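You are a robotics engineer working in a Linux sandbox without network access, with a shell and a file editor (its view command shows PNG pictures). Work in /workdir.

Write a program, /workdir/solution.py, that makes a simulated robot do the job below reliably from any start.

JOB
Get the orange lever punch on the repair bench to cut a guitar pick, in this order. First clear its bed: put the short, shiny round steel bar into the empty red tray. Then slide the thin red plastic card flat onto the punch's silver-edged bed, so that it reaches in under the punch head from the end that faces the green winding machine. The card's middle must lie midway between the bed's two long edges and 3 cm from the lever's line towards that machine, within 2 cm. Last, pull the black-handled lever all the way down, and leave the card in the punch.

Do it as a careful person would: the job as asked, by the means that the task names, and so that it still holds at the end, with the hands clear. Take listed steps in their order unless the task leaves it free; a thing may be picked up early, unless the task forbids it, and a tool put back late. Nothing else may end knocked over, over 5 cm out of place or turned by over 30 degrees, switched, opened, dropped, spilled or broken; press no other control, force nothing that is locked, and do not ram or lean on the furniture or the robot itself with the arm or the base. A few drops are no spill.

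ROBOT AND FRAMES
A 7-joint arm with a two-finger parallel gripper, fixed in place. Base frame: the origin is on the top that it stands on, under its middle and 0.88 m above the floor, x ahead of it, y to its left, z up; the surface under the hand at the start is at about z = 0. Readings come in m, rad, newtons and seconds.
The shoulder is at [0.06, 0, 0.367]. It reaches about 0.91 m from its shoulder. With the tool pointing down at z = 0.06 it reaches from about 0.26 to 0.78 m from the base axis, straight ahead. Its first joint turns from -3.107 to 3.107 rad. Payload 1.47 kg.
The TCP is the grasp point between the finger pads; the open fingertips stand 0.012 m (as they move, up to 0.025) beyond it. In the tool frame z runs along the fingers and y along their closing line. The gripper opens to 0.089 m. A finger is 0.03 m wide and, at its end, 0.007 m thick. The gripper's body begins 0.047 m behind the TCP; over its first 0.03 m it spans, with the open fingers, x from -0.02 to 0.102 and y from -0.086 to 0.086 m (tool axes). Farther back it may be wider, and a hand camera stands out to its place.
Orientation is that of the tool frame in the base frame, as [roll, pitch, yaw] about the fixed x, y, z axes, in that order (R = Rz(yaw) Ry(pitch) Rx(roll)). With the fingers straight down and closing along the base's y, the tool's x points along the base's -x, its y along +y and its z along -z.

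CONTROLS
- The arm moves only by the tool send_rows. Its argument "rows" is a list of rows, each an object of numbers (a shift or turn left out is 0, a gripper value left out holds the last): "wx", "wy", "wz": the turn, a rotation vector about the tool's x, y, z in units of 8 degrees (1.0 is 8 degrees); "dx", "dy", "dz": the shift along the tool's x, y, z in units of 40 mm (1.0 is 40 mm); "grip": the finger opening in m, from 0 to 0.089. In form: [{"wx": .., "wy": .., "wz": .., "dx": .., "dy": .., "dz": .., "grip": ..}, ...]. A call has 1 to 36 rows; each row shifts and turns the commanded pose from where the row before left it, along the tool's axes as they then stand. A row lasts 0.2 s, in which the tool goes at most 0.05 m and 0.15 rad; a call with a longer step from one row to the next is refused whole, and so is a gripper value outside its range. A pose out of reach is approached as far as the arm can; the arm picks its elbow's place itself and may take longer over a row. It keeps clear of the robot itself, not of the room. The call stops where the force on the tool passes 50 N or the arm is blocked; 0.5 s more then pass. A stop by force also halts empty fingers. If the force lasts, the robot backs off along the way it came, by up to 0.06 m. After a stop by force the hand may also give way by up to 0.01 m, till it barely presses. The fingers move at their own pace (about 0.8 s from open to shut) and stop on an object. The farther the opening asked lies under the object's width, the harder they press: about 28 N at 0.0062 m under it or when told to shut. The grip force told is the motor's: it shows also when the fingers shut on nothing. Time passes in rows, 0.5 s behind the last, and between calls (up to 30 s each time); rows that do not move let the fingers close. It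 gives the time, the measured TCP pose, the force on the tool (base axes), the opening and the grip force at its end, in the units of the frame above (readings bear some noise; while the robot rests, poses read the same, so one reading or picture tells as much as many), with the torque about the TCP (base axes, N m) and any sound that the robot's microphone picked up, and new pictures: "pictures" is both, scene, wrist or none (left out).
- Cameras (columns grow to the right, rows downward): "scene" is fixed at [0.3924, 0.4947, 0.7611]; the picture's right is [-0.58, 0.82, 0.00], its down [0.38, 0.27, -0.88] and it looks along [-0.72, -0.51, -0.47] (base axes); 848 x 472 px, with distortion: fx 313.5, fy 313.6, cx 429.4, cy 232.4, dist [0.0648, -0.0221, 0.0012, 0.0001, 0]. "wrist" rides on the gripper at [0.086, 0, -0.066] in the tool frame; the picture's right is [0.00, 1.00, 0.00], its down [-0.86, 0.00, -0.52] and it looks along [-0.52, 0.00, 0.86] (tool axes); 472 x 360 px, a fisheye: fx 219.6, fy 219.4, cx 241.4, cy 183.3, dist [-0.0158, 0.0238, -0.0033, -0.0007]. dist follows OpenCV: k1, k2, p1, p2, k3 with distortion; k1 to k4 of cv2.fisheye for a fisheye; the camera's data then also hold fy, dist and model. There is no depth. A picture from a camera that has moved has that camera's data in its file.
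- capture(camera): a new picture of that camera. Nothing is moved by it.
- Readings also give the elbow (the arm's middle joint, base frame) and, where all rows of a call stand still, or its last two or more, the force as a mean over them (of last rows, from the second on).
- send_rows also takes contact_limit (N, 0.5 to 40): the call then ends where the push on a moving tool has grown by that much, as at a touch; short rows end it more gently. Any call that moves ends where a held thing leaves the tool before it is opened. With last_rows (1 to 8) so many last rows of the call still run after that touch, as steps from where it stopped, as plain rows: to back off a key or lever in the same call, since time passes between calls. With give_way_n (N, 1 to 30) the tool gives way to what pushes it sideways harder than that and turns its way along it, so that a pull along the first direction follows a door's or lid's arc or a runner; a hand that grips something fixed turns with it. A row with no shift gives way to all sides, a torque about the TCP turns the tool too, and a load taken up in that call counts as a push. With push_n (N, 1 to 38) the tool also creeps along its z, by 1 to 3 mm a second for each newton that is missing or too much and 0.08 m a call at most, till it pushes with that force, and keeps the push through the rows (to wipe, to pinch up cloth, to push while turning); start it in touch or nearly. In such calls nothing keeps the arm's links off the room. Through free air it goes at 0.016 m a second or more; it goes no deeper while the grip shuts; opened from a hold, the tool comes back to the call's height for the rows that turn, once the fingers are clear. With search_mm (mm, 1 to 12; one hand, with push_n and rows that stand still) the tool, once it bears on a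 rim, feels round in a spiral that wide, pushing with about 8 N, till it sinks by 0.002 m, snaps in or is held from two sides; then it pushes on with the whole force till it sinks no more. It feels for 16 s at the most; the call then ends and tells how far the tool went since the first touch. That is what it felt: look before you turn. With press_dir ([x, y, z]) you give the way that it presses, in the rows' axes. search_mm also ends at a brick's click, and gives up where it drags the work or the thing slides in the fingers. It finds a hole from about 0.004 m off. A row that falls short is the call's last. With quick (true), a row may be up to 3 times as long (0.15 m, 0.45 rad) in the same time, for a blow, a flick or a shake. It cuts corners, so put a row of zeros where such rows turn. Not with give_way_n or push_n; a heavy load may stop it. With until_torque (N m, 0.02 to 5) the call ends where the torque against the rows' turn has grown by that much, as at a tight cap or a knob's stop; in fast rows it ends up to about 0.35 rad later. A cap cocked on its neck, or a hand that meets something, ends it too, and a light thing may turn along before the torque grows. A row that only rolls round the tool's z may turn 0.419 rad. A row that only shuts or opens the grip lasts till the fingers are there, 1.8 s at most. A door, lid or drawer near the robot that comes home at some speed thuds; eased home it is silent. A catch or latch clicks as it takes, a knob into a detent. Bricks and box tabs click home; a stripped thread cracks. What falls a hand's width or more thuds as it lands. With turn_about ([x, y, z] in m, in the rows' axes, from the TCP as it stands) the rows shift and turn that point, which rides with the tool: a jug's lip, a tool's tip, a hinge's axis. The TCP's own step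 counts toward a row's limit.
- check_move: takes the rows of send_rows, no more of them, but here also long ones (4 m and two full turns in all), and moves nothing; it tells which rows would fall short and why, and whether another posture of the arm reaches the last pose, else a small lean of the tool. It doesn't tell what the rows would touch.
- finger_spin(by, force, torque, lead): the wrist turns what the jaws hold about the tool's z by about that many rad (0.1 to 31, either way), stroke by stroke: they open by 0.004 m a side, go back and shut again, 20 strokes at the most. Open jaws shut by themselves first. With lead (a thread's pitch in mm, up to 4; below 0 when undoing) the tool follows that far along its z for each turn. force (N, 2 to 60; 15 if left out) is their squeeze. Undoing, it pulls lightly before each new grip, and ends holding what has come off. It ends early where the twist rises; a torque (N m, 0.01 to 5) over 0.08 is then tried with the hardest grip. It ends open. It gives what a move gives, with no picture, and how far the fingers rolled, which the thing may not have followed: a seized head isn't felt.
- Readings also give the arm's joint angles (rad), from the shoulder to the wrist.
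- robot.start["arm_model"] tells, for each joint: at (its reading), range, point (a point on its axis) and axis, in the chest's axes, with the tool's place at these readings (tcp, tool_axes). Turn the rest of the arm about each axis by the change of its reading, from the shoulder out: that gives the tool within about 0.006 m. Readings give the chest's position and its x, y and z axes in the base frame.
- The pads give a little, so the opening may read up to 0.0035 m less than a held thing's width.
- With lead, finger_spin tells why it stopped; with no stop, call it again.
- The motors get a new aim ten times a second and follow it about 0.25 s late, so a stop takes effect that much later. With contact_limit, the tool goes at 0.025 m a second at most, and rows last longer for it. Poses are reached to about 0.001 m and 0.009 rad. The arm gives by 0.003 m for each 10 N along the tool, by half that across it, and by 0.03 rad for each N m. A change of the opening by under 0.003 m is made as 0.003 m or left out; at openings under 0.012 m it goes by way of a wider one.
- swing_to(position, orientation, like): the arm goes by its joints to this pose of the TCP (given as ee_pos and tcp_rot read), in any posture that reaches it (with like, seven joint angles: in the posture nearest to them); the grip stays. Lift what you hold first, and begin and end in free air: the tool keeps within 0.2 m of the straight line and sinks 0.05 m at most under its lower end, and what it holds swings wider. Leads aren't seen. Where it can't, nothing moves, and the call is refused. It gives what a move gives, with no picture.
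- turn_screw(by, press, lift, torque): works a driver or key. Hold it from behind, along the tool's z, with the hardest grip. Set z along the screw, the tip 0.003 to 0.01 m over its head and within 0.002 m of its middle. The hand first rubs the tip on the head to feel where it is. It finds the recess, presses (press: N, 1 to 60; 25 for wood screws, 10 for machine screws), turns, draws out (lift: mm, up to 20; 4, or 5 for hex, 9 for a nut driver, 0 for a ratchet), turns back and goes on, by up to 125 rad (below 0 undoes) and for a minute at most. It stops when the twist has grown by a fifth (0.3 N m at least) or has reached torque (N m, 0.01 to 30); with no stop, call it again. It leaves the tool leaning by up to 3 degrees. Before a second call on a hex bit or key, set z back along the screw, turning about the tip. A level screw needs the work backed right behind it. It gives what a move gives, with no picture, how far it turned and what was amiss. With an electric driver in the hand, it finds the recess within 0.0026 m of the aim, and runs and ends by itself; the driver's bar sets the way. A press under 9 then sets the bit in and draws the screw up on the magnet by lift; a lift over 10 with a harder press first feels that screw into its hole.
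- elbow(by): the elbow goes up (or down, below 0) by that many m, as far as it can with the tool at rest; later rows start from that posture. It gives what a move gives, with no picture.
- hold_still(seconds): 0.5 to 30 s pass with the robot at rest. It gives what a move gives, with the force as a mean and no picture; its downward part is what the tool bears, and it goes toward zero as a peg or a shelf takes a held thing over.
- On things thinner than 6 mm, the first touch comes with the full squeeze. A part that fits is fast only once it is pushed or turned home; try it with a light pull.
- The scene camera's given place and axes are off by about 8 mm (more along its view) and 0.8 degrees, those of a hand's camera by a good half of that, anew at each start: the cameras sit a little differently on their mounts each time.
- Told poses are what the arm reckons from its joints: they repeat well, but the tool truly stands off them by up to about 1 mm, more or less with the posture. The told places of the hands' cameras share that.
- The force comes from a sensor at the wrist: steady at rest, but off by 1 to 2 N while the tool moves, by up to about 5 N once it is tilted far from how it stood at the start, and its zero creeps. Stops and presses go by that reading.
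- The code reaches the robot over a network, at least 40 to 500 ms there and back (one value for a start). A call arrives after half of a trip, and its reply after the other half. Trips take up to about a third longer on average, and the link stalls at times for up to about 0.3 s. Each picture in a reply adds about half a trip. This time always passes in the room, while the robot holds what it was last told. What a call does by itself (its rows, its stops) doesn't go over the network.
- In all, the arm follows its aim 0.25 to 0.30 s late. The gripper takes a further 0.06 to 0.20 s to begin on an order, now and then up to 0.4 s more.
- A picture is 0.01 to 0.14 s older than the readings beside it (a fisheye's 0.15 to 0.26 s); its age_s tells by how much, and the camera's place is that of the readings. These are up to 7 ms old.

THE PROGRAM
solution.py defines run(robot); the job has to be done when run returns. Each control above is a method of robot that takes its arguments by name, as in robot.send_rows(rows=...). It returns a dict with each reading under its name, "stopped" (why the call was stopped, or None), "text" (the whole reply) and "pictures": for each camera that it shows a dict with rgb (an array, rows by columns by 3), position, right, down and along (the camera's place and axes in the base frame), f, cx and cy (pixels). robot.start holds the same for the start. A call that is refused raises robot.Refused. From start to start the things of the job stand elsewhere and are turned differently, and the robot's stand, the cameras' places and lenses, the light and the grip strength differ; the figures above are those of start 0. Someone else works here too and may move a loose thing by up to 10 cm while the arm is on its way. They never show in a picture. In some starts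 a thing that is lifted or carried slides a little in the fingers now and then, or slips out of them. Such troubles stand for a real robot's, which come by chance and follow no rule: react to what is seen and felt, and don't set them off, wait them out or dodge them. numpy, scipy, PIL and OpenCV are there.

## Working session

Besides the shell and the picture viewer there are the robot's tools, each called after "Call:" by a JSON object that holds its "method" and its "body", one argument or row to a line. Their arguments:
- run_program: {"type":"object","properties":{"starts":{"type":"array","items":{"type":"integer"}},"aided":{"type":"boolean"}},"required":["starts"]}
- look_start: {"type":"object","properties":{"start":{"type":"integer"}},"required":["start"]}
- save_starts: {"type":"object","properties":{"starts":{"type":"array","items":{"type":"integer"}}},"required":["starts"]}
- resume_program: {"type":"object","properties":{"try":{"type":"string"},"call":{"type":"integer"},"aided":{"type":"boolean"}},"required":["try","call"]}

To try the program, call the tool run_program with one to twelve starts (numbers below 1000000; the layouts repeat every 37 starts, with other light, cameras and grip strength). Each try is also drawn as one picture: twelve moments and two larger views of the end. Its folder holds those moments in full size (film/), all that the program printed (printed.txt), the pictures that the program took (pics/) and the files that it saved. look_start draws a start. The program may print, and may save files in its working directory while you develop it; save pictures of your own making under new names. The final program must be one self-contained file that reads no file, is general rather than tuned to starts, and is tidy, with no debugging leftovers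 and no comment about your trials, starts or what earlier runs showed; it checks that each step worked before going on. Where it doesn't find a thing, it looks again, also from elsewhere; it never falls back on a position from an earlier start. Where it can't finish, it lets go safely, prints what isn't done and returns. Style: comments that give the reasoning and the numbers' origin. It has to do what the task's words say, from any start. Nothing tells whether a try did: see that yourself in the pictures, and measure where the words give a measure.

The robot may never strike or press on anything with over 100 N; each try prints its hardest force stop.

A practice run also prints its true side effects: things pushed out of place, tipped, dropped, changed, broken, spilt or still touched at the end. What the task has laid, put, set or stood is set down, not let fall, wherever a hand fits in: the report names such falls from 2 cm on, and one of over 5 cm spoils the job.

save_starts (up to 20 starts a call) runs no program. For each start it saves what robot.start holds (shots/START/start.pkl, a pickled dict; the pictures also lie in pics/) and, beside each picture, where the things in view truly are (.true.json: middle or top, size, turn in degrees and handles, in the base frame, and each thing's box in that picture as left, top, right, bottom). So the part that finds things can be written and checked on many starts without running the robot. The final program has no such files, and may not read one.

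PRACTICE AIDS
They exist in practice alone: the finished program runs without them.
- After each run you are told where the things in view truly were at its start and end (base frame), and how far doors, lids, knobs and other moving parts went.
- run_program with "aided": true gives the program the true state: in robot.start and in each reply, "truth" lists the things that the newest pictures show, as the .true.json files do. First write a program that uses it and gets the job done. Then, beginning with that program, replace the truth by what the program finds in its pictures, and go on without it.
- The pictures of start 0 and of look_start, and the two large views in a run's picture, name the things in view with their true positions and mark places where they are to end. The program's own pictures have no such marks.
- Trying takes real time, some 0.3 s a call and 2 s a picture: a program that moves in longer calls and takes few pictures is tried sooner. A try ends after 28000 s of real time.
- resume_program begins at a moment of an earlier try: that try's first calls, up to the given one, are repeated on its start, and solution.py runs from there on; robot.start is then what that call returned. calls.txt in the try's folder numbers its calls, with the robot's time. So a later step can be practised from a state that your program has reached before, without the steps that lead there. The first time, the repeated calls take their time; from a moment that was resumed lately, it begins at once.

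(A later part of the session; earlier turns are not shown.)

```bash
cd /workdir && cat src/a_geom.py src/c_model.py src/log.py
```

```text
from collections import namedtuple
from contextlib import suppress
from itertools import product

import cv2
import numpy as np
from scipy.optimize import least_squares
from scipy.spatial.transform import Rotation

UP = np.array([0.0, 0.0, 1.0])


class Trouble(Exception):
    """A step that could not be done."""


def fail(reason):
    raise Trouble(reason)


# ---------------------------------------------------------------- geometry

def unit(v):
    v = np.asarray(v, float)
    return v / np.linalg.norm(v, axis=-1, keepdims=True)


def turn(axis, angle):
    return Rotation.from_rotvec(unit(axis) * angle).as_matrix()


def heading(angle):
    return np.array([np.cos(angle), np.sin(angle), 0.0])


def wrap(angle, period=2 * np.pi):
    return (angle + period / 2) % period - period / 2


def tool_axes(z, y):
    """Tool orientation with the fingers along z, closing as nearly as can be along y."""
    z = unit(z)
    y = unit(y - z * np.dot(y, z))
    return np.column_stack([np.cross(y, z), y, z])


class Place:
    """Where a thing lies: the point under its middle, and its turn about the vertical."""

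    def __init__(self, x, y, yaw, floor=0.0):
        self.origin = np.array([x, y, floor])
        self.yaw = yaw
        self.axes = turn(UP, yaw)

    def to_base(self, local):
        return self.origin + np.asarray(local, float) @ self.axes.T

    def to_local(self, point):
        return (np.asarray(point, float) - self.origin) @ self.axes

    def near(self, other, shift, angle):
        """Whether two oblong things lie alike."""
        return np.linalg.norm(self.origin - other.origin) < shift and abs(wrap(self.yaw - other.yaw, np.pi)) < angle


# ---------------------------------------------------------------- the robot's shape and the room's

def finger_reach(gap):
    """How far the fingertips stand beyond the TCP. Each finger rides on a 55 mm link,
    which gives the 12 mm (open) to 25 mm of the gripper's data."""
    return np.sqrt(0.055 ** 2 - (gap / 2 - 0.009) ** 2) - 0.030


def hand_balls(gap):
    """The hand as balls (x, y, z, radius) in the tool frame, sized from its pictures."""
    tip, balls = finger_reach(gap), []
    for side in (-1, 1):
        for out, back, r in ((0.0035, 0.004, 0.004), (0.0035, 0.012, 0.004), (0.006, 0.023, 0.006),
                             (0.008, 0.035, 0.008), (0.014, 0.047, 0.012), (0.031, 0.063, 0.013)):
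            balls += [(x * min(0.011, 0.019 - r), side * (gap / 2 + out), tip - back, r) for x in (-1, 0, 1)]
        balls.append((0, side * (gap / 4 + 0.031), tip / 2 - 0.076, 0.013))
        for x in (-0.010, 0.010):
            balls += [(x, side * y, -0.056, 0.012) for y in (0.010, 0.026, 0.041)]
        balls += [(0, side * 0.029, -0.075, 0.027), (0, side * 0.021, -0.100, 0.034),
                  (0, side * 0.012, -0.130, 0.040)]
        balls += [(0.088, side * 0.008, -0.078, 0.022), (-0.045, side * 0.010, -0.108, 0.024)]
    balls += [(0.060, 0, -0.100, 0.016), (0, 0, -0.170, 0.058), (0, 0, -0.210, 0.048), (0, 0, -0.245, 0.050)]
    return np.array(balls)


def carried(balls, tcp, axes):
    """Balls of the tool frame in the base frame, for one pose or many."""
    centres = np.asarray(tcp)[..., None, :] + balls[:, :3] @ np.swapaxes(axes, -1, -2)
    return np.concatenate([centres, np.broadcast_to(balls[:, 3:], centres[..., :1].shape)], -1)


class Arm:
    """Kinematics from robot.start["arm_model"]; all methods take many postures at once."""

    def __init__(self, start):
        model, chest = start["arm_model"], np.array(start["chest axes"]).T
        self.rest = np.array(model["at"])
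        self.low, self.high = np.array(model["range"]).T
        self.points = start["chest position"] + np.array(model["point"]) @ chest.T
        self.axes = unit(np.array(model["axis"]) @ chest.T)
        self.tcp = start["chest position"] + chest @ model["tcp"]
        self.tool = Rotation.from_matrix(chest @ np.array(model["tool_axes"]).T).as_matrix()

    def forward(self, q):
        """TCP, tool axes, and each joint's point and axis."""
        q = np.atleast_2d(q)
        rot, shift, points, axes = np.tile(np.eye(3), (len(q), 1, 1)), np.zeros((len(q), 3)), [], []
        for point, axis, angle in zip(self.points, self.axes, (q - self.rest).T):
            points.append(rot @ point + shift)
            axes.append(rot @ axis)
            rot = rot @ Rotation.from_rotvec(angle[:, None] * axis).as_matrix()
            shift = points[-1] - rot @ point
        return rot @ self.tcp + shift, rot @ self.tool, np.stack(points, 1), np.stack(axes, 1)

    def solve(self, position, axes, seeds, rounds=40):
        """Damped least squares from each seed: the postures, and which of them reach the pose."""
        q = np.array(np.atleast_2d(seeds), float)
        for _ in range(rounds):
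            tcp, tool, points, joint_axes = self.forward(q)
            miss = np.hstack([position - tcp,
                              0.3 * Rotation.from_matrix(axes @ tool.transpose(0, 2, 1)).as_rotvec()])
            reached = np.linalg.norm(miss, axis=1) < 5e-4
            if reached.all():
                break
            jac = np.concatenate([np.cross(joint_axes, tcp[:, None] - points), 0.3 * joint_axes], 2)
            gram = jac.transpose(0, 2, 1) @ jac + 1e-4 * np.eye(6)
            step = (jac @ np.linalg.solve(gram, miss[..., None]))[..., 0]
            step /= np.maximum(1, np.abs(step).max(1, keepdims=True) / 0.4)
            q = np.clip(q + step, self.low, self.high)
        return q, reached

    def balls(self, q):
        """The links from the upper arm to the wrist as balls (x, y, z, radius)."""
        _, _, points, axes = self.forward(q)
        shoulder, elbow, wrist = points[:, 1], points[:, 3], points[:, 5]
        balls = [((shoulder + elbow) / 2, 0.09)]
        for side in (-1, 1):
            balls += [(elbow + side * 0.05 * axes[:, 3], 0.07),
                      (wrist - 0.27 * axes[:, 4] + side * 0.03 * axes[:, 3], 0.06),
                      (wrist - 0.07 * axes[:, 4] + side * 0.035 * axes[:, 5], 0.05),
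                      (wrist + side * 0.04 * axes[:, 5], 0.05)]
        balls += [(wrist - back * axes[:, 4], 0.055) for back in (0.13, 0.2)]
        return np.stack([np.c_[centre, np.full(len(centre), radius)] for centre, radius in balls], 1)

    def joint_room(self, q):
        return np.minimum(q - self.low, self.high - q).min(-1)


# The punch is bolted to the bench, so it and the furniture are given in the punch's own frame:
# origin on the bench under the bed's middle, x along the bed towards the winder, y towards the
# handle. Boxes are (x0, x1, y0, y1, z0, z1), measured in rectified pictures.
BENCH = (-0.39, 1.50, -0.16, 0.56, -0.04, 0.0)
FOOT = (-0.075, 0.075, -0.14, 0.10, 0.0, 0.010)
BLOCK = (-0.075, 0.075, -0.05, 0.04, 0.0, 0.040)
RIM = (-0.074, 0.074, -0.032, 0.032, 0.043, 0.043)   # the middle of the silver edge's top
RECESS = (-0.072, 0.072, -0.0305, 0.0305)           # inside the silver edge
WINDER = (0.165, 0.43, -0.06, 0.08, 0.0, 0.016)
FURNITURE = {
    "bench": BENCH, "foot": FOOT, "bed": BLOCK, "winder foot": WINDER,
    "column": (-0.02, 0.02, -0.13, -0.05, 0.0, 0.125),
    "winder": (0.26, 0.39, -0.04, 0.06, 0.0, 0.135),
    "crank": (0.205, 0.26, -0.005, 0.025, 0.075, 0.152),
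    "wall": (-1.50, 1.50, -0.50, -0.16, -0.10, 1.50),
    "window sill": (-0.20, 1.20, -0.30, -0.10, 0.31, 0.355),
    "record shelf": (-1.20, -0.30, -0.16, 0.16, 0.36, 0.40),
    "turntable": (-0.90, -0.43, -0.16, 0.35, -0.20, -0.015),
    "sponge": (0.16, 0.24, 0.165, 0.275, 0.0, 0.033),
    "tuner": (0.39, 0.53, 0.135, 0.245, 0.0, 0.045),
    "dauber and dish": (0.13, 0.30, 0.46, 0.53, 0.0, 0.06),
    "odds and ends": BENCH[:5] + (0.030,),   # small things lie about: long moves pass over them all
}
# The raised lever as rods (y0, z0, y1, z1, radius) in the plane x = 0.
LEVER = {
    "lever arm": (-0.11, 0.13, 0.01, 0.13, 0.0125),
    "punch head": (0.008, 0.125, 0.026, 0.091, 0.012),
    "lever rod": (0.01, 0.13, 0.105, 0.172, 0.008),
    "handle": (0.105, 0.172, 0.182, 0.207, 0.015),
}
PIVOT = np.array([0.0, -0.09, 0.13])
STROKE = np.radians(27)
STAND = (-0.14, 0.145, -0.135, 0.20, 0.0, 0.10)   # the plate that carries the arm, in the base frame
# The loose things about their own middles, lying on z = 0.
BAR = (-0.035, 0.035, -0.011, 0.011, 0.0, 0.020)
TRAY = (-0.065, 0.065, -0.05, 0.05, 0.0, 0.030)
CARD = (-0.043, 0.043, -0.0275, 0.0275, 0.0, 0.001)
TIN = (-0.033, 0.033, -0.033, 0.033, 0.0, 0.021)
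TRAY_WALL = 0.004   # its floor is as thick


def box_distance(points, box):
    beyond = [np.abs(points[..., axis] - (low + high) / 2) - (high - low) / 2
              for axis, (low, high) in enumerate(zip(box[::2], box[1::2]))]
    return np.sqrt(sum(np.maximum(part, 0) ** 2 for part in beyond)) + np.minimum(np.maximum.reduce(beyond), 0)


def rod_distance(points, a, b):
    along = np.clip((points - a) @ (b - a) / np.dot(b - a, b - a), 0, 1)
    return np.linalg.norm(points - a - along[..., None] * (b - a), axis=-1)


def inset(points, box):
    """How far inside the box's outline the points lie, seen from above."""
    return -box_distance(np.asarray(points), box[:4])


def corners(box):
    return np.array([(x, y, box[4]) for x in box[:2] for y in box[2:4]])


class Room:
    """What stands around the punch, and how far balls (x, y, z, radius) are from it."""

    def __init__(self, punch):
        self.punch, self.tray, self.tin = punch, None, None

    def gaps(self, balls):
        """For each obstacle, the least gap to any of the balls."""
        centres = balls[..., :3]
        local = self.punch.to_local(centres)
        gaps = {name: box_distance(local, box) for name, box in FURNITURE.items()}
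        for name, (y0, z0, y1, z1, radius) in LEVER.items():
            gaps[name] = rod_distance(local, np.array([0, y0, z0]), np.array([0, y1, z1])) - radius
        gaps["stand"] = box_distance(centres, STAND)
        if self.tin:
            gaps["tin"] = box_distance(self.tin.to_local(centres), TIN)
        if self.tray:
            inside = self.tray.to_local(centres)
            gaps["tray"] = np.hypot(np.maximum(np.abs(inset(inside, TRAY) - TRAY_WALL / 2) - TRAY_WALL / 2, 0),
                                    np.maximum(inside[..., 2] - TRAY[5], 0))
        return {name: (gap - balls[..., 3]).min(-1) for name, gap in gaps.items()}

    def floor(self, point):
        """The height of what a thing at this point lies on."""
        if self.tray and inset(self.tray.to_local(point), TRAY) > 0:
            return TRAY_WALL
        local = self.punch.to_local(point)
        return next((box[5] for box in (BLOCK, FOOT, WINDER) if inset(local, box) > 0), 0.0)

    def lever_balls(self):
        balls = []
        for y0, z0, y1, z1, radius in LEVER.values():
            line = np.linspace([0, y0, z0], [0, y1, z1], int(np.hypot(y1 - y0, z1 - z0) / radius) + 2)
            balls += [(*point, radius) for point in self.punch.to_base(line)]
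        return np.array(balls)


import sys, time
_LOGF = open('log.txt', 'w')
def LOG(hand, what, *a):
    n = hand.now; P = hand.room.punch if hand.room else Place(0, 0, 0)
    s = f"[{n['clock']:6.1f}] {what:6s}"
    if what == 'move':
        s += f" {np.round(P.to_local(hand.tcp), 4)} z{np.round(hand.axes[:, 2] @ P.axes, 2)} err {np.round((hand.tcp - hand.aim[0]) @ P.axes * 1000, 1)}"
        s += f" F {np.round(hand.force @ P.axes, 1)} gap {n['finger_gap']} q {np.round(hand.joints, 2)}"
        if n['stopped']: s += f" STOP {n['stopped'][:80]}"
        extra = [l for l in n['text'].split('\n') if l != n['stopped'] and l.split(':')[0] not in ('clock','ee_pos','tcp_rot','ft_force','ft_torque','finger_gap','grasp_force','joint angles','elbow','chest position','chest axes','mean force',"joints allow a turn about the tool's z of")]
        s += ' ' + ' '.join(extra)[:150]
    elif what == 'see':
        s += f" {a[1][1]} at {np.round(P.to_local(a[0].origin), 4)} yaw {np.degrees(wrap(a[0].yaw - P.yaw, np.pi)):.1f} score {a[2]:.2f} share {a[3]:.2f}"
    else:
        s += ' ' + ' '.join(str(np.round(np.asarray(x, float), 4)) if not isinstance(x, str) else x for x in a)
    _LOGF.write(s + '\n'); _LOGF.flush()
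```

```bash
cd /workdir && cat src/d_motion.py
```

```text
# ---------------------------------------------------------------- moving

DRAWN_IN = np.array([-0.6, 0.0, 1.6, 0.0, 1.8])   # joints 2 to 6 with the elbow over the base and the hand high


def between(poses, count):
    """Poses (tcp, axes, ...) joined by straight moves, count to a move: arrays of TCPs and of axes."""
    tcps, axes = [poses[0][0]], [poses[0][1]]
    for (here, here_axes, *_), (there, there_axes, *_) in zip(poses, poses[1:]):
        spin = Rotation.from_matrix(here_axes.T @ there_axes).as_rotvec()
        for share in np.arange(1, count + 1) / count:
            tcps.append(here + share * (there - here))
            axes.append(here_axes @ Rotation.from_rotvec(share * spin).as_matrix())
    return np.array(tcps), np.array(axes)


class Hand:
    """Moves the arm: short straight moves by rows, long ones by checked paths of the joints."""

    def __init__(self, robot):
        self.robot, self.now = robot, robot.start
        self.arm, self.room = Arm(robot.start), None
        self.aim = self.tcp, self.axes   # the commanded pose, from which rows start
        self.opening = self.gap
        self.load = np.zeros((0, 4))     # balls of the held thing, in the tool frame
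        self.margin = 0.04               # kept from things on long moves, until the room is well measured
        self.random = np.random.default_rng(0)
        # Elbow-up seeds keep the arm in one family of postures through the job.
        self.seeds = self.random.uniform([-1.0, -0.2, -1.2, 1.6, -1.2, 0.9, -2.8], [1.0, 1.1, 1.2, 2.5, 1.2, 1.8, 2.8],
                                         (40, 7))

    tcp = property(lambda self: np.array(self.now["ee_pos"]))
    axes = property(lambda self: Rotation.from_euler("xyz", self.now["tcp_rot"]).as_matrix())
    joints = property(lambda self: np.array(self.now["joint angles"]))
    force = property(lambda self: np.array(self.now["ft_force"]))
    gap = property(lambda self: self.now["finger_gap"])

    @property
    def holding(self):
        """Shut fingers read 0 when empty and 1.2 mm on the card."""
        return self.opening == 0 and self.gap > 0.0005

    def take(self, reply, touch=False):
        """Note a move's reply. Returns whether it ended at a touch; any other stop is trouble."""
        self.now = reply
        LOG(self, 'move')
        if reply["stopped"]:
            self.aim = self.tcp, self.axes
            if not (touch and "as much as was asked" in reply["stopped"]):
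                raise Trouble(reply["stopped"])
        return bool(reply["stopped"])

    def follow(self, poses, speed=0.12, **options):
        """Go through poses (tcp, axes[, opening]) at that speed in m/s. Returns whether it ended at a touch."""
        rows, (here, axes) = [], self.aim
        for target, target_axes, *opening in poses:
            spin = Rotation.from_matrix(axes.T @ target_axes).as_rotvec()
            # A row lasts 0.2 s; a radian of turn counts as 0.3 m, the length of the hand.
            count = int(max(np.linalg.norm(target - here), 0.3 * np.linalg.norm(spin)) / (0.2 * speed)) + 1
            self.opening = opening[0] if opening else self.opening
            for _ in range(count):
                shift = axes.T @ (target - here) / count
                values = [*(shift / 0.04), *(spin / count / np.radians(8)), self.opening]
                rows.append(dict(zip(("dx", "dy", "dz", "wx", "wy", "wz", "grip"), map(float, values))))
                axes = axes @ Rotation.from_rotvec(spin / count).as_matrix()
            here = target
        self.aim = here, axes
        for first in range(0, len(rows), 36):
            if self.take(self.robot.send_rows(rows=rows[first:first + 36], **options), "contact_limit" in options):
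                return True
        if "push_n" in options:
            self.aim = self.tcp, self.axes
        return False

    def shift(self, by, speed=0.12, **options):
        return self.follow([(self.aim[0] + by, self.aim[1])], speed, **options)

    def grip(self, opening):
        if opening != self.opening or opening == 0:
            self.opening = opening
            self.take(self.robot.send_rows(rows=[{"grip": float(opening)}]))

    def balls(self, opening=None):
        return np.vstack([hand_balls(self.gap if opening is None else opening), self.load])

    def leeway(self, poses, balls, skip=()):
        """The least gap between the room and these balls of the tool on straight moves through the poses."""
        gaps = self.room.gaps(carried(balls, *between(poses, 4)))
        gaps["crank"] = gaps["crank"] - 0.008   # it turns at the lightest touch
        return min(gap.min() for name, gap in gaps.items() if name not in skip and name != "odds and ends")

    def gaps(self, q, hand=True):
        """The gap to each obstacle (rows) in each posture (columns)."""
        balls = self.arm.balls(q)
        if hand:
            balls = np.concatenate([balls, carried(self.balls(), *self.arm.forward(q)[:2])], 1)
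        return np.array(list(self.room.gaps(balls).values()))

    def posture(self, poses):
        """The posture for the first pose from which the others follow best, and its cost (inf if none)."""
        target, q = poses[0][0] - self.arm.points[0], self.seeds.copy()
        q[:, 0] += np.arctan2(target[1], target[0]) - 0.5 * q[:, 2]
        q[0] = self.joints
        first, cost = None, np.zeros(len(q))
        for target, axes, *_ in poses:
            q, reached = self.arm.solve(target, axes, q)
            first = q if first is None else first
            gap, room = self.gaps(q, hand=False).min(0), self.arm.joint_room(q)
            strain = 60 * np.maximum(0, 0.05 - gap) + 8 * np.maximum(0, 0.45 - room) + 0.4 * q[:, 2] ** 2 + 0.15 * q[:, 4] ** 2
            cost = np.maximum(cost, np.where(reached & (gap > 0.01) & (room > 0.12), strain, np.inf))
        cost = cost + 0.15 * np.linalg.norm(first - self.joints, axis=1)
        return first[np.argmin(cost)], cost.min()

    def choose(self, options, plan):
        """The cheapest plan (cost, poses, ...) for the options (cost, ...), or None. plan(...) gives None or
        a plan, to whose cost the option's and the posture's are added. Options are tried while they can win."""
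        best, tried = None, 0
        for cost, *option in sorted(options, key=lambda option: option[0]):
            least = best[0] if best else np.inf
            if cost > least or tried >= (25 if best else 80):
                break
            more, *result = plan(*option) or (np.inf,)
            if cost + more < least:
                cost, tried = cost + more + self.posture(result[0])[1], tried + 1
                if cost < least:
                    best = (cost, *result)
                    chosen = option # LOG
        if best: LOG(self, 'choose', plan.__qualname__[4:12], best[0], *chosen)
        return best

    def route(self, goal):
        """Corners of a path of the joints to the goal that keeps clear of the room, or None."""
        start, margin = self.joints, self.margin
        ends = self.gaps(np.array([start, goal])) - 0.002

        def line(a, b, step):
            return np.linspace(a, b, int(np.abs(b - a).max() / step) + 2)

        def advance(a, b):
            """b, or the last posture on the way to it that keeps the margin from everything;
            near the ends little more is asked than they have themselves."""
            q = line(a, b, 0.03)
            wanted = np.minimum(ends[:, :1] + 0.04 * np.abs(q - start)[:, :6].max(1),
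                                ends[:, 1:] + 0.04 * np.abs(q - goal)[:, :6].max(1))
            clear = (self.gaps(q) >= np.minimum(margin, wanted)).all(0)
            return b if clear.all() else q[max(0, np.argmin(clear) - 2)]

        def grow(tree, target):
            """A tree is a list of paths from its root; the nearest is led on towards the target."""
            path = tree[np.argmin(np.linalg.norm(np.array([path[-1] for path in tree]) - target, axis=1))]
            tree.append(path + [advance(path[-1], target)])
            return tree[-1]

        def shortened(path):
            stops, corners = [q for a, b in zip(path, path[1:]) for q in line(a, b, 0.2)[1:]], path[:1]
            while stops:
                far = next((n for n in range(len(stops) - 1, 0, -1) if advance(corners[-1], stops[n]) is stops[n]), 0)
                corners, stops = corners + [stops[far]], stops[far + 1:]
            return corners

        if advance(start, goal) is goal:
            return [goal]
        # Two trees grow from the ends towards postures that hold the hand above or beside the direct
        # way, turned much as on it. Low and near ones come first; a drawn-in arm and a smaller margin last.
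        trees = [[start]], [[goal]]
        for effort in np.linspace(0, 1, 12):
            margin = self.margin - 0.024 * max(0, effort - 0.5)
            targets = start + np.clip(self.random.uniform(-0.3, 1.3, (120, 1)), 0, 1) * (goal - start)
            tcp, axes, _, _ = self.arm.forward(targets)
            tcp += self.random.normal(0, 0.06 + 0.06 * effort, tcp.shape)
            tcp[:, 2] += self.random.uniform(0, 0.06 + 0.3 * effort, 120) - 0.03
            axes = Rotation.from_rotvec(self.random.normal(0, 0.1 + 0.25 * effort, tcp.shape)).as_matrix() @ axes
            targets, _ = self.arm.solve(tcp, axes, targets, rounds=8)
            drawn = np.clip(self.random.random((40, 1)) * (3 * effort - 0.8), 0, 1)
            targets[::3, 1:6] += drawn * (DRAWN_IN - targets[::3, 1:6])
            for number, target in enumerate(targets[self.arm.joint_room(targets) > 0.1]):
                one = grow(trees[number % 2], target)
                other = grow(trees[1 - number % 2], one[-1])
                if other[-1] is one[-1]:
                    LOG(self, 'route', effort, number)
                    path = one + other[-2::-1] if number % 2 else other + one[-2::-1]   # from the goal back
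                    return shortened(shortened(path)[::-1])[1:]
        return None

    def travel(self, poses):
        """Go to the first pose, in a posture that suits the poses after it. A held thing takes the
        shortest and lowest of several ways."""
        def length_and_height(route):
            tcps = self.arm.forward(np.vstack([np.linspace(a, b, 8) for a, b in zip([self.joints] + route, route)]))[0]
            return np.linalg.norm(np.diff(tcps, axis=0), axis=1).sum() + 2 * tcps[:, 2].max()

        goal, cost = self.posture(poses)
        if not np.isfinite(cost):
            raise Trouble("a pose is out of reach")
        routes = [route for _ in range(4 if self.holding else 1) if (route := self.route(goal))]
        for corner in min(routes or fail("no clear way for the arm"), key=length_and_height):
            # Short swings, so that the arm's own path is the one that was checked.
            for q in np.linspace(self.joints, corner, int(np.abs(corner - self.joints)[:6].max() / 0.7) + 2)[1:]:
                tcps, axes, _, _ = self.arm.forward(np.linspace(self.joints, q, 7)[1:])
                try:
                    reply = self.robot.swing_to(position=tcps[-1].tolist(), like=q.tolist(),
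                                                orientation=Rotation.from_matrix(axes[-1]).as_euler("xyz").tolist())
                except self.robot.Refused:   # rows take the tool the same way, and pick the elbow's place themselves
                    LOG(self, 'refused', q)
                    self.follow(list(zip(tcps, axes)))
                else:
                    self.aim = tcps[-1], axes[-1]
                    self.take(reply)
```

```bash
cd /workdir && cat src/b_see.py
```

```text
# ---------------------------------------------------------------- seeing

class View:
    """A picture with its camera. mount corrects the camera's place (shift and turn in its own
    axes), cast its colours; hidden are balls (x, y, z, radius) that block the view."""

    def __init__(self, picture, mount=np.zeros(6), cast=np.zeros(3), hidden=np.zeros((0, 4))):
        self.picture, self.hidden = picture, hidden
        self.centre, self.axes = self.pose(mount)
        # Ratios of the colours do not change with brightness; adding 8 calms the grain in the dark.
        self.colour = np.log(cv2.GaussianBlur(np.float32(picture["rgb"]), (0, 0), 0.7) + 8) - np.float32(cast)
        red, green, blue = np.moveaxis(self.colour, 2, 0)
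        self.warmth = red - blue                            # steel 0.1, wood 0.7, orange and red 1.3
        self.redness = red - green - np.abs(green - blue)   # green -0.6, wood -0.1, orange 0, red 0.9

    def pose(self, mount):
        axes = np.array([self.picture[name] for name in ("right", "down", "along")])
        return self.picture["position"] + mount[:3] @ axes, Rotation.from_rotvec(mount[3:]).as_matrix() @ axes

    def sample(self, image, points):
        """The image's values at a 2-D array of points; NaN where the camera cannot see them."""
        camera, k = self.picture, self.picture["dist"]
        rays = unit(points - self.centre)
        x, y, z = np.moveaxis(rays @ self.axes.T, -1, 0)
        angle = np.arccos(np.clip(z, -1, 1))
        if camera["model"] == "fisheye":
            scale = angle * np.polyval([k[3], k[2], k[1], k[0], 1], angle ** 2) / (np.hypot(x, y) + 1e-9)
            x, y = x * scale, y * scale
        else:
            x, y = x / np.maximum(z, 0.1), y / np.maximum(z, 0.1)
            r2 = x * x + y * y
            scale = np.polyval([k[4], k[1], k[0], 1], r2)
            x, y = (x * scale + 2 * k[2] * x * y + k[3] * (r2 + 2 * x * x),
                    y * scale + 2 * k[3] * x * y + k[2] * (r2 + 2 * y * y))
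        values = cv2.remap(np.float32(image), np.float32(camera["f"] * x + camera["cx"]),
                           np.float32(camera["fy"] * y + camera["cy"]), cv2.INTER_LINEAR, borderValue=np.nan)
        unseen = angle > 1.04   # the fisheye's image circle; the other lens model folds back beyond it
        for ball in self.hidden:
            way = ball[:3] - self.centre
            if way @ way > (1.5 * ball[3]) ** 2:
                unseen |= rays @ way > np.sqrt(way @ way - ball[3] ** 2)
        values[unseen] = np.nan
        return values


def grid(place, xs, ys, height):
    x, y = np.meshgrid(xs, ys)
    return place.to_base(np.stack([x, y, np.full_like(x, height)], -1))


def search(chart, points, boxes, yaws):
    """Slide and turn a pattern over a chart (values at a grid of points along the base's axes, NaN
    for unseen). The pattern is boxes (sign, box); each scores its mean less that of a frame round it.
    Returns the best Place and its score."""
    step, chart = points[0, 1, 0] - points[0, 0, 0], np.nan_to_num(chart)
    size = int(1.6 * max(np.hypot(np.abs(box[:2]).max(), np.abs(box[2:4]).max()) for _, box in boxes) / step) + 1
    offsets = step * np.arange(-size, size + 1)
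    best = None, -np.inf
    for yaw in yaws:
        local, kernel = grid(Place(0, 0, -yaw), offsets, offsets, 0)[..., :2], 0
        for sign, (x0, x1, y0, y1, *_) in boxes:
            out = (np.abs(2 * local - [x0 + x1, y0 + y1]) / [x1 - x0, y1 - y0]).max(-1)
            inside, frame = out < 1, (out >= 1) & (out < 1.6)
            kernel = kernel + sign * (inside / inside.sum() - frame / frame.sum())
        score = cv2.filter2D(chart, -1, np.float32(kernel), borderType=cv2.BORDER_CONSTANT)
        at = np.unravel_index(np.argmax(score), score.shape)
        if score[at] > best[1]:
            best = Place(*points[at][:2], yaw), score[at]
    return best


def outline(box, place, eye):
    """Points and outward normals round a box's outline from the eye: the lower edge of the sides
    that face it, the upper edge of the others."""
    points, normals, eye = [], [], place.to_local(eye)
    for axis in (0, 1):
        for end, normal in zip(box[2 * axis:2 * axis + 2], (-np.eye(3)[axis], np.eye(3)[axis])):
            for along in np.arange(box[2 - 2 * axis] + 0.004, box[3 - 2 * axis] - 0.003, 0.003):
                point = np.array([along, along, box[5]])
                point[axis] = end
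                point[2] = box[4] if (eye - point) @ normal > 0 else box[5]
                points.append(point)
                normals.append(normal)
    return np.array(points), np.array(normals)


def fit(start, marks, reach, mount, calibrate=False):
    """Fit a Place to edges in pictures, and if asked the camera's mount too. marks are (view, image,
    box, line): the image falls outwards across the box's outline, or with line dips on it.
    Returns the Place, the mount, and the share of the outlines on which the marks were found."""
    numbers = np.r_[start.origin[:2], start.yaw, mount]
    free, floor = 9 if calibrate else 3, start.origin[2]
    # Unseen edges leave things as they were told; the mount is told to about 4 mm and 0.5 degrees.
    told, doubt = np.r_[numbers[:3], np.zeros(6)], np.r_[reach, reach, 0.2, np.repeat([0.004, 0.009], 3)]
    for span in (reach, reach / 2, 0.003):
        # Along each normal, in steps of 0.5 mm: a step is taken over 3 mm, a line against 4 mm each side.
        place, found, offsets = Place(*numbers[:3], floor), [], np.arange(-span - 0.004, span + 0.0041, 0.0005)
        for view, image, box, line in marks:
            view.centre, view.axes = view.pose(numbers[3:])
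            points, normals = outline(box, place, view.centre)
            across = view.sample(image, place.to_base(points[:, None] + offsets[:, None] * normals[:, None]))
            strength = np.nan_to_num((across[:, :-16] + across[:, 16:]) / 2 - across[:, 8:-8] if line
                                     else across[:, 5:-11] - across[:, 11:-5])
            seen = strength.max(1) > 0.1
            spots = place.to_base(points + offsets[8 + strength.argmax(1), None] * normals)
            found.append((view, (spots[seen] - view.centre) @ view.axes.T, points[seen], normals[seen], len(seen)))

        def misses(guess):
            guess, result = np.r_[guess, numbers[free:]], []
            for view, rays, points, normals, _ in found:
                centre, axes = view.pose(guess[3:])
                rays = rays @ axes
                spots = centre + rays * ((floor + points[:, 2] - centre[2]) / rays[:, 2])[:, None]
                result.append(((Place(*guess[:3]).to_local(spots) - points) * normals).sum(1))
            return np.concatenate(result + [0.0005 * (guess - told) / doubt])

        numbers[:free] = least_squares(misses, numbers[:free], loss="cauchy", f_scale=span / 5, x_scale=0.01).x
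    share = (np.abs(misses(numbers[:free])[:-9]) < 0.0015).sum() / sum(entry[-1] for entry in found)
    return Place(*numbers[:3], floor), numbers[3:], share


def soft(values, low, high):
    """-0.5 at low, 0.5 at high: no evidence is 0, and a perfect match scores 1."""
    return np.clip((values - low) / (high - low), 0, 1) - 0.5


def find_punch(views):
    """Roughly where the punch stands, and how surely: an orange oblong with the winder's green one beside it."""
    points = grid(Place(0, 0, 0), np.arange(-0.5, 1.1, 0.008), np.arange(-1.0, 1.0, 0.008), 0.02)
    chart = 0
    for view in views:
        warmth, redness = view.sample(view.warmth, points), view.sample(view.redness, points)
        warmth -= np.nanpercentile(warmth, 70)   # most of what is seen is wood, and the rest colder
        chart += np.nan_to_num(np.clip(warmth, 0, 0.4) * (redness < 0.4) - np.clip(-0.2 - redness, 0, 0.3))
    return search(chart, points, [(1, FOOT), (-1, WINDER)], np.radians(np.arange(0, 360, 3)))


class Eyes:
    """Takes pictures with the hand's camera and finds the loose things in them."""

    def __init__(self, hand):
        self.hand, self.mount, self.cast, self.last = hand, np.zeros(6), np.zeros(3), None
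        self.card_touched = False   # till then the tin is wherever the card is

    def view(self, wide=False):
        """A picture from where the hand is; with wide, empty fingers first open out of its way."""
        hand = self.hand
        if not hand.holding:
            hand.grip(max(hand.opening, wide * 0.08))
        picture = hand.robot.capture(camera="wrist")["pictures"]["wrist"]
        hidden = np.vstack([carried(hand.balls(), hand.tcp, hand.axes), hand.room.lever_balls()])
        self.last = View(picture, self.mount, self.cast, hidden + [0, 0, 0, 0.002])
        return self.last

    def balance(self, view):
        """Take the colour cast from the bench in front of the punch, which is to read (150, 112, 72)."""
        points = grid(self.hand.room.punch, np.arange(-0.2, 0.3, 0.01), np.arange(0.11, 0.45, 0.01), 0)
        wood = np.nanmedian(view.sample(view.colour, points).reshape(-1, 3), 0)
        self.cast = self.cast + wood - np.log(np.array([150.0, 112.0, 72.0]) + 8)

    def locate(self, view, image, box, floor, near, reach, least, blanks=()):
        """A box lying on that floor within reach of a point: (how good the match is, Place or None).
        blanks are look-alikes (Place, box) to pass over."""
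        steps = np.arange(-reach, reach, 0.002 if reach < 0.2 else 0.003)
        points = grid(Place(*near[:2], 0), steps, steps, floor + (box[4] + box[5]) / 2)
        chart = view.sample(image, points)
        for place, blank in blanks:
            chart[inset(place.to_local(points), blank) > -0.008] = np.nan
        place, score = search(chart, points, [(1, box)], np.radians(np.arange(0, 180, 6)))
        place.origin[2] = floor
        place, _, share = fit(place, [(view, image, box, False)], 0.008, self.mount)
        LOG(self.hand, 'see', place, box, score, share)
        return (score + 0.3 * share, place) if score > least else (0, None)

    def tray(self, view, near, reach):
        return self.locate(view, soft(view.redness, 0.1, 0.5), TRAY, 0.0, near, reach, 0.55)[1]

    def card(self, view, near, reach):
        """The card's size in the picture tells whether it lies on the bench, the tin or the bed."""
        room, red = self.hand.room, soft(view.redness, 0.1, 0.5)

        def borne(card):
            if card.origin[2] == TIN[5]:
                return not (self.card_touched and room.tin) or inset(room.tin.to_local(card.origin), TIN) > 0
            return card.origin[2] <= room.floor(card.origin)

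        found = [self.locate(view, red, CARD, floor, near, reach, 0.55, [(room.tray, TRAY)])
                 for floor in (0.0, TIN[5], BLOCK[5])]
        card = max((match for match in found if match[1] and borne(match[1])), default=(0, None), key=lambda m: m[0])[1]
        if card and card.origin[2] == 0:
            card.origin[2] = room.floor(card.origin)
        return card

    def bar(self, view, near, reach):
        """Steel is colder than what it lies on, wood or paint, and not green or blue. The bar's flanks
        mirror its surroundings, so it shows as a strip near its top."""
        room, strip = self.hand.room, (-0.034, 0.034, -0.01, 0.01, 0.015, 0.015)
        around = np.maximum(cv2.medianBlur(np.uint8(np.clip(view.warmth, 0, 2) * 100), 61) / 100, 0.7)
        steel = np.where(view.redness > -0.4, soft(1 - view.warmth / around, 0.25, 0.75), -0.5)
        blanks = [(room.punch, FURNITURE[name]) for name in ("winder", "tuner", "dauber and dish", "wall")]
        found = [self.locate(view, steel, strip, floor, near, reach, 0.6, blanks) for floor in (TRAY_WALL, BLOCK[5])]
        found = [(score, bar) for score, bar in found if bar and abs(room.floor(bar.origin) - bar.origin[2]) < 0.015]
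        bar = max(found, key=lambda match: match[0], default=(0, None))[1]
        if bar:
            bar.origin[2] = room.floor(bar.origin)
        return bar

    def tray_unmoved(self, view):
        """Whether what shows of the tray's outline is red 6 mm inside and not 6 mm outside."""
        tray = self.hand.room.tray
        points, normals = outline(TRAY, tray, view.centre)
        inner, outer = view.sample(soft(view.redness, 0.1, 0.5),
                                   tray.to_base([points - 0.006 * normals, points + 0.006 * normals]))
        steps = (inner - outer)[np.isfinite(inner - outer)]
        LOG(self.hand, 'unmoved', len(steps), np.mean(steps > 0.4))
        return len(steps) > 30 and np.mean(steps > 0.4) > 0.7
```

```bash
cd /workdir && sed -n 1,330p src/e_job.py
```

```text
# ---------------------------------------------------------------- the job

CAMERA = np.array([0.086, 0.0, -0.066])   # in the tool frame
FLOORS = ("bench", "foot", "bed", "winder foot")
# 30 mm from the lever's line is asked for; the silver edge lets the card's middle come to 29 mm.
CARD_GOAL = np.array([0.026, 0.0, BLOCK[5]])
BAR_BALLS = np.array([(x, 0, 0, 0.012) for x in np.linspace(-0.025, 0.025, 5)])   # about its middle
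# A grip on the bar: the tool's place and axes in the bar's frame, the gap, and the bar as balls in the tool's.
Hold = namedtuple("Hold", "tcp axes width balls")


def lip_pose(lip, ahead, slope, gap, side=1):
    """One finger above the other, pointing ahead and down by slope degrees, the lower pad's front
    edge at lip. The camera is on the left, or with side -1 on the right."""
    axes = tool_axes(ahead * np.cos(np.radians(slope)) - UP * np.sin(np.radians(slope)), side * UP)
    return lip + side * axes[:, 1] * gap / 2 - axes[:, 2] * finger_reach(gap), axes, gap


class Job:
    def __init__(self, robot):
        self.robot, self.hand = robot, Hand(robot)
        self.eyes = Eyes(self.hand)
        self.bar = self.card = None   # where each was last known to be
        self.hold = None              # the grip on the bar
        self.misses = 0               # how often the fingers have shut without getting the bar
        self.brink = None             # where at the bench's end a fallen card is to be brought

    room = property(lambda self: self.hand.room)
    punch = property(lambda self: self.hand.room.punch)
    card_goal = property(lambda self: Place(*self.punch.to_base(CARD_GOAL)[:2], self.punch.yaw, BLOCK[5]))

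    # ---- looking

    def look_from(self, tcp, camera_side, lean=0.0):
        """A picture from a place in the punch's frame, the fingers down."""
        axes = tool_axes(-UP, np.cross(-UP, camera_side)) @ turn([0, 1, 0], lean)
        self.hand.travel([(self.punch.to_base(tcp), self.punch.axes @ axes)])
        return self.eyes.view(wide=True)

    def overview(self):
        return self.look_from([0.07, 0.20, 0.28], [0, 1, 0], lean=0.25)

    def bed_view(self, end=1):
        """From the bed's end the lever does not hide it."""
        return self.look_from([0.09 * end, 0.02, 0.20], [end, 0, 0])

    def look_at(self, point, whim=0.0):
        """A picture from above a point, past whatever stands near it, or None; whim makes for another side."""
        hand = self.hand

        def plan(yaw, back, height):
            side = heading(self.punch.yaw + yaw)
            poses = [(point + back * side + height * UP, tool_axes(-UP, np.cross(-UP, side)))]
            sight = np.linspace([*CAMERA, 0], [-back, 0, height, 0.045], 10)[:-1]
            if hand.leeway(poses, hand.balls(0.08)) > 0.02:
                return 30 * max(0, -hand.leeway(poses, sight, FLOORS + ("tray", "tin"))), poses

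        options = [(3 * (back + height) + whim * hand.random.random(), yaw, back, height) for yaw, back, height
                   in product(np.radians(np.arange(0, 360, 45)), (0.0, 0.05, 0.09, 0.14), (0.16, 0.22))]
        if best := hand.choose(options, plan):
            hand.travel(best[1])
            return self.eyes.view(wide=True)

    def seek(self, locate, near, name):
        """Find a thing: where it was, again from another side, then all over the bench."""
        around = [self.punch.to_base([x, y, 0]) for x, y in
                  ((0.08, 0), (-0.08, 0), (0.08, 0.2), (-0.13, 0.2), (0.15, 0.38), (0.3, 0.2), (-0.22, 0),
                   (0.17, -0.07), (-0.3, 0.15), (0.35, 0.4))]
        spots = [near, near] + sorted(around, key=lambda spot: np.linalg.norm(spot - near))
        for tries, spot in enumerate(spots):
            view = self.look_at(spot, whim=0.6 * (tries == 1))
            found = view and locate(view, spot, 0.16)
            if found and np.linalg.norm((found.origin - spot)[:2]) > 0.05:   # it is measured best from above
                view = self.look_at(found.origin)
                found = locate(view, found.origin, 0.08) if view else found
            if found:
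                return found
        raise Trouble(f"the {name} is nowhere to be seen")

    def first_look(self):
        """The punch's rough place and a view of it: from the start, or else from higher up and other sides."""
        hand, pictures, start_axes = self.hand, self.robot.start["pictures"], self.hand.axes
        for angle in (None, 0.0, 1.2, -1.2):
            if angle is not None:
                # Near the arm's own base and high up the hand is clear of anything on the bench.
                high = 0.33 * unit(hand.tcp * [1, 1, 0]) + 0.53 * UP
                hand.follow([(hand.tcp + 0.03 * UP, hand.axes), (high, hand.axes), (high, turn(UP, angle) @ start_axes)])
                pictures = {name: self.robot.capture(camera=name)["pictures"][name] for name in ("scene", "wrist")}
            scene, wrist = View(pictures["scene"]), View(pictures["wrist"])
            punch, score = find_punch([scene, wrist])
            LOG(hand, 'first', score)
            if score > 0.45:   # one good picture gives about 0.5
                return punch, wrist
        raise Trouble("the punch is nowhere to be seen")

    def survey(self):
        """Find the punch, from three sides of it how the hand's camera truly sits, then the tray and the card."""
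        hand, eyes = self.hand, self.eyes
        punch, first = self.first_look()
        hand.room = Room(punch)
        hand.grip(0.04)
        front = self.overview()
        self.room.punch = fit(punch, [(view, view.warmth, FOOT, False) for view in (first, front)], 0.03, eyes.mount)[0]
        views = [front, self.bed_view(-1), self.bed_view(1)]
        marks = [(view, view.warmth, box, box is RIM) for view in views for box in (FOOT, RIM)]
        self.room.punch, mount, share = fit(self.punch, marks, 0.012, eyes.mount, calibrate=True)
        LOG(hand, 'punch', self.punch.origin, np.degrees(self.punch.yaw), share, mount)
        if share < 0.35:   # about half of the outlines show in these pictures
            raise Trouble("the punch's outline does not fit")
        eyes.mount, hand.margin = mount, 0.025
        eyes.balance(front)
        front, middle = View(front.picture, eyes.mount, eyes.cast, front.hidden), self.punch.to_base([0.05, 0.27, 0])
        self.room.tray = eyes.tray(front, middle, 0.33) or self.seek(eyes.tray, middle, "tray")
        self.note_card(eyes.card(front, middle, 0.33) or self.seek(eyes.card, middle, "card"))
        self.bar = Place(*self.punch.to_base(CARD_GOAL)[:2], 0, BLOCK[5])

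    def note_card(self, card):
        """The tin is hidden under the card, which lies on its middle until the fingers have moved it."""
        if card.origin[2] == TIN[5] and not self.eyes.card_touched:
            self.room.tin = Place(*card.origin[:2], card.yaw)
        self.card = card

    # ---- sliding things

    def drag(self, start, end, push, above=0.008):
        """Touch a thing in one pose, and take it along to the other with that many newtons on it:
        the fingers grip it better than what it lies on does. They feel for it from that far above."""
        hand = self.hand
        hand.follow([(start[0] + above * UP, start[1])], 0.06)
        reading = max(1.0, push + hand.force[2])   # the sensor's zero changes with the hand's tilt
        if not hand.shift(-(above + 0.008) * UP, 0.015, contact_limit=2):
            raise Trouble("the fingers found nothing to slide")
        rise = (hand.tcp[2] - start[0][2]) * UP
        hand.follow([hand.aim, hand.aim, (end[0] + rise, end[1])], 0.02,
                    push_n=reading, press_dir=(hand.axes.T @ -UP).tolist())
        hand.shift(0.012 * UP, 0.06)

    def slide(self, place, goal, box, push, above=0.008):
        """Slide and turn a thing to a Place nearby, under one edge of the shut fingertips.
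        Returns whether there was room for it."""
        hand = self.hand
        goal = Place(*goal.origin[:2], place.yaw + wrap(goal.yaw - place.yaw, np.pi), place.origin[2])
        # A round thing is touched a little behind its top, so that the fingers cannot slip off in front.
        behind = -0.2 * box[5] * np.sign(place.to_local(goal.origin)[1])

        def plan(offset, yaw, slope, roll):
            axes = lip_pose(0, heading(yaw), slope, 0)[1] @ turn(UP, roll)
            edge = axes @ [*(-np.sign(axes[2, :2].round(2)) * [0.015, 0.007]), finger_reach(0)]   # the lowest
            start, end = ((at.to_base([offset, behind, box[5]] - edge), at.axes @ axes) for at in (place, goal))
            poses = [(start[0] - 0.03 * start[1][:, 2] + above * UP, start[1]), (start[0] + above * UP, start[1]),
                     start, end, (end[0] + 0.012 * UP, end[1])]
            if (leeway := hand.leeway(poses, hand_balls(0), FLOORS)) > 0.003:
                leeway = min(leeway, hand.leeway(poses[2:4], hand_balls(0)) + 0.008)
                if leeway > 0.003:
                    return 80 * max(0, 0.012 - leeway), poses

        # The long edge steers a thing best.
        options = [(20 * abs(offset) + 0.2 * abs(np.sin(yaw)) + 0.01 * abs(slope - 60) + 0.5 * abs(np.sin(roll)),
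                    offset, yaw, slope, roll)
                   for offset, yaw, slope, roll in product(np.arange(-2, 3) * box[1] / 3, np.radians(np.arange(0, 360, 30)),
                                                           (35, 45, 60, 75), np.radians([0, 90, 180, 270]))]
        _, poses = hand.choose(options, plan) or (None, None)
        if poses:
            hand.grip(0)
            hand.travel(poses)
            self.drag(*poses[2:4], push, above)
        return bool(poses)

    # ---- the bar

    def bar_grasp(self):
        """The best grip on the bar, across it or end to end, leaning as the lever demands both here and
        at the tray. A grip across it may be twisted against it: the pads turn the bar as they shut."""
        hand, bar, rests = self.hand, self.bar, {}
        local, on_bed = self.punch.to_local(bar.origin), bar.origin[2] == BLOCK[5]
        spare = BAR[5] / 2 - (0.0045 if on_bed else 0.002)   # the fingers pass over the 3 mm silver edge

        def plan(endwise, twist, offset, roll, pitch, side):
            held = turn(UP, bar.yaw + twist)
            closing, pads = (held[:, 0], held[:, 1]) if endwise else (held[:, 1], held[:, 0])
            width = 2 * BAR[1 if endwise else 3]
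            opening = 0.087 if endwise else width / np.cos(twist) + 0.03 * np.tan(abs(twist)) + 0.016
            lean = turn(pads, roll) @ turn(closing, pitch)
            axes = tool_axes(lean @ -UP, side * lean @ closing)
            (x_rise, y_rise, z_rise), z = axes[2], axes[:, 2]
            # A leaning pad holds with its lower corner, as deep as the floor lets it.
            corner = np.clip(0.018 * x_rise, -0.009, 0.009)
            depth = (spare - (0.015 - abs(corner)) * abs(x_rise) - (width / 2 + 0.009) * abs(y_rise)) / -z_rise
            middle = bar.to_base([0, 0, BAR[5] / 2])
            spot = middle + offset * bar.axes[:, int(endwise)]
            tcp, middle = spot + corner * axes[:, 0] + (depth - finger_reach(width)) * z, spot - offset * pads
            load = carried(BAR_BALLS, (middle - tcp) @ axes, axes.T @ held)
            hold = Hold((tcp - middle) @ held, held.T @ axes, width, load)
            end = np.sign(local[0] - 0.03 * z @ self.punch.axes[:, 0])   # out from under the lever, the way it leans
            away = on_bed * end * max(0.0, 0.06 - end * local[0]) * self.punch.axes[:, 0]
            poses = [(tcp + move, axes) for move in (-0.06 * z, 0, 0.008 * UP, 0.008 * UP + away, 0.03 * UP + away)]
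            leeway = hand.leeway(poses[:2], hand_balls(opening), FLOORS)
            if leeway > 0.003:
                leeway = min(leeway, hand.leeway(poses[1:2], hand_balls(opening)) + 0.008,
                             hand.leeway(poses[2:], np.vstack([hand_balls(width), load]), FLOORS + ("tray",)))
            if leeway > 0.003 and twist:   # the bar's ends swing wide as it turns
                swing = [(spot, turn(UP, bar.yaw + share * twist)) for share in (0.2, 1)]
                leeway = min(leeway, hand.leeway(swing, BAR_BALLS - [offset, 0, 0, 0], FLOORS) - 0.003)
            if leeway > 0.003:
                kind = endwise, pitch * side   # grips that lean alike are about as easy to set down
                if kind not in rests:
                    rests[kind] = (self.bar_rest(hold) or [10.0])[0]
                cramped = max(0, spare - depth) + max(0, 0.010 - leeway)
                return 80 * cramped + 0.3 * rests[kind], poses, opening, hold, cramped > 0.009 or abs(roll) > 0

        grips = [(False, *grip) for grip in product(np.radians([0, -15, 15, -30, 30, -45, 45]),
                                                    (0, -0.01, 0.01, -0.02, 0.02), (0, -0.12, 0.12))]
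        grips += [(True, 0, offset, 0) for offset in (0, -0.004, 0.004, -0.008, 0.008)]
        options = [(0.3 * endwise + (0.5 + self.misses) * abs(twist) + (80 if endwise else 20) * abs(offset) + 2 * abs(roll)
                    + 0.4 * abs(pitch), endwise, twist, offset, roll, pitch, side)
                   for (endwise, twist, offset, roll), pitch, side
                   in product(grips, np.radians([0, -12, 12, -22, 22, -32, 32, -44, 44, -56, 56]), (-1, 1))]
        return hand.choose(options, plan)

    def free_bar(self):
        """Slide the bar sideways (lengthways the fingers slip on it) to where the hand has more room, if it can be."""
        room, bar = self.room, self.bar
        body = BAR_BALLS + [0, 0, 0.016, -0.001]
        above = np.array([(0, 0, 0.065, 0.03), (0, 0, 0.11, 0.06), (0, 0, 0.19, 0.07)])   # roughly, a hand

        def gap(balls, points):
            gaps = room.gaps(carried(balls, points, bar.axes))
            return np.min([gap for name, gap in gaps.items() if name != "odds and ends"], 0)

        steps = np.arange(-0.05, 0.051, 0.005)
        goals = grid(bar, steps, steps, 0).reshape(-1, 3)
        along, across, _ = np.abs(bar.to_local(goals)).T
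        allowed = (across > np.maximum(0.008, along)) & (gap(body, goals) > -0.001)
        allowed &= gap(body, (goals + bar.origin) / 2) > -0.003
        if bar.origin[2] == BLOCK[5]:   # well inside the bed's edges
            allowed &= (np.abs(self.punch.to_local(goals)[:, :2]) < [0.055, 0.01]).all(1)
        if not allowed.any():
            return False
        worth = np.minimum(gap(above, goals), 0) + np.minimum(gap(body, goals), 0.005) - 0.2 * np.hypot(along, across)
        goal = Place(*goals[allowed][np.argmax(worth[allowed])][:2], bar.yaw, bar.origin[2])
        LOG(self.hand, 'free', self.punch.to_local(goal.origin))
        return self.slide(bar, goal, BAR, 5)

    def shut_on_bar(self, width):
        """Slowly, for the bar to turn, and at first no farther than gives the full squeeze: empty
        fingers would reach down as they shut."""
        hand, opening = self.hand, self.hand.opening
        gaps = np.linspace(opening, width - 0.0065, int((opening - width) / 0.007) + 2)
        hand.follow([(*hand.aim, gap) for gap in gaps[:-1]])
        for gap in (gaps[-1], 0):
            hand.grip(gap)
            if abs(hand.gap - width) > 0.004:
                self.misses += 1
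                hand.grip(opening)
                raise Trouble("the fingers missed the bar")

    def grip_deeper(self, hold):
        """Once the bar is square between the pads they fit inside the silver edge, and can take it
        again from right down on its floor: 9 mm under its middle instead of 5."""
        hand, (tcp, axes), gap = self.hand, self.hand.aim, hold.width + 0.005
        inside = tcp
        if self.bar.origin[2] == BLOCK[5] and hold.width < BAR[1]:
            tips = self.punch.to_local(tcp + [(x, y, finger_reach(gap)) for x in (-0.015, 0.015)
                                              for y in (-gap / 2 - 0.007, gap / 2 + 0.007)] @ axes.T)[:, :2]
            limit = np.array(RECESS[1::2]) - 0.002
            shift = self.punch.axes[:, :2] @ np.clip(0, -limit - tips.min(0), limit - tips.max(0))
            leeway = hand.leeway([(tcp + shift + rise * UP, axes) for rise in (0.004, -0.004)],
                                 np.vstack([hand_balls(gap), hold.balls]), FLOORS)
            LOG(hand, 'deeper', shift @ self.punch.axes, leeway)
            if leeway > 0.003 and np.linalg.norm(shift) > 0.001:
                inside = tcp + shift
                hand.follow([(tcp + 0.004 * UP, axes), (inside + 0.004 * UP, axes)], 0.04)
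        hand.grip(gap)
        if hand.follow([(inside - 0.007 * UP, axes)], 0.01, contact_limit=2):
            hand.shift(0.0007 * UP)
        self.shut_on_bar(hold.width)
        sunk = (tcp[2] - hand.tcp[2]) * UP
        LOG(hand, 'sunk', sunk[2])
        return hold._replace(tcp=hold.tcp - sunk, balls=hold.balls + [*(sunk @ axes), 0])

    def close_in(self, poses, look):
        """Bring the open fingers round the bar. Returns False if on the way it is seen to have been moved."""
        hand = self.hand

        def moved():   # the fingers may hide it, so not seeing it tells nothing
            seen = look and self.eyes.bar(self.eyes.view(), self.bar.origin, 0.12)
            return seen and not seen.near(self.bar, 0.009, 0.2)

        hand.travel(poses)
        if moved():
            return False
        if hand.follow(poses[1:2], 0.025, contact_limit=4):
            if np.linalg.norm(hand.tcp - poses[1][0]) > 0.004:
                self.misses += 1
                raise Trouble("the fingers met something on the way to the bar")
            hand.shift(0.001 * UP)
        if moved():
            hand.follow(poses[:1], 0.06)
            return False
        return True

    def pick_bar(self):
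        hand, freed, look = self.hand, False, True
        for _ in range(6):
            planned = self.bar
            _, poses, opening, hold, poor = self.bar_grasp() or (None,) * 5
            slid = (not hold or (not freed and (poor or self.misses > 1))) and self.free_bar()
            if not slid:
                hand.grip(opening or fail("the bar is hemmed in"))
                if self.close_in(poses, look):
                    break
            self.bar = self.seek(self.eyes.bar, self.bar.origin, "bar")
            # If it only seemed to have been moved, the same reflection would mislead again.
            freed, look = freed or slid, slid or not self.bar.near(planned, 0.005, 0.1)
        else:
            raise Trouble("the bar cannot be got at")
        self.shut_on_bar(hold.width)
        self.hold = self.grip_deeper(hold)
        hand.load = self.hold.balls
        hand.follow([(hand.aim[0] + 0.008 * UP, hand.aim[1])] + poses[3:], 0.06)

    def bar_rest(self, hold):
        """The best way to set the held bar down in the tray, which may lie under the handle:
        its cost, and the poses above and in the tray."""
        hand, tray = self.hand, self.room.tray
        balls = np.vstack([hand_balls(hold.width + 0.010), hold.balls])

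        def plan(yaw, roll, x, y, slant):
```

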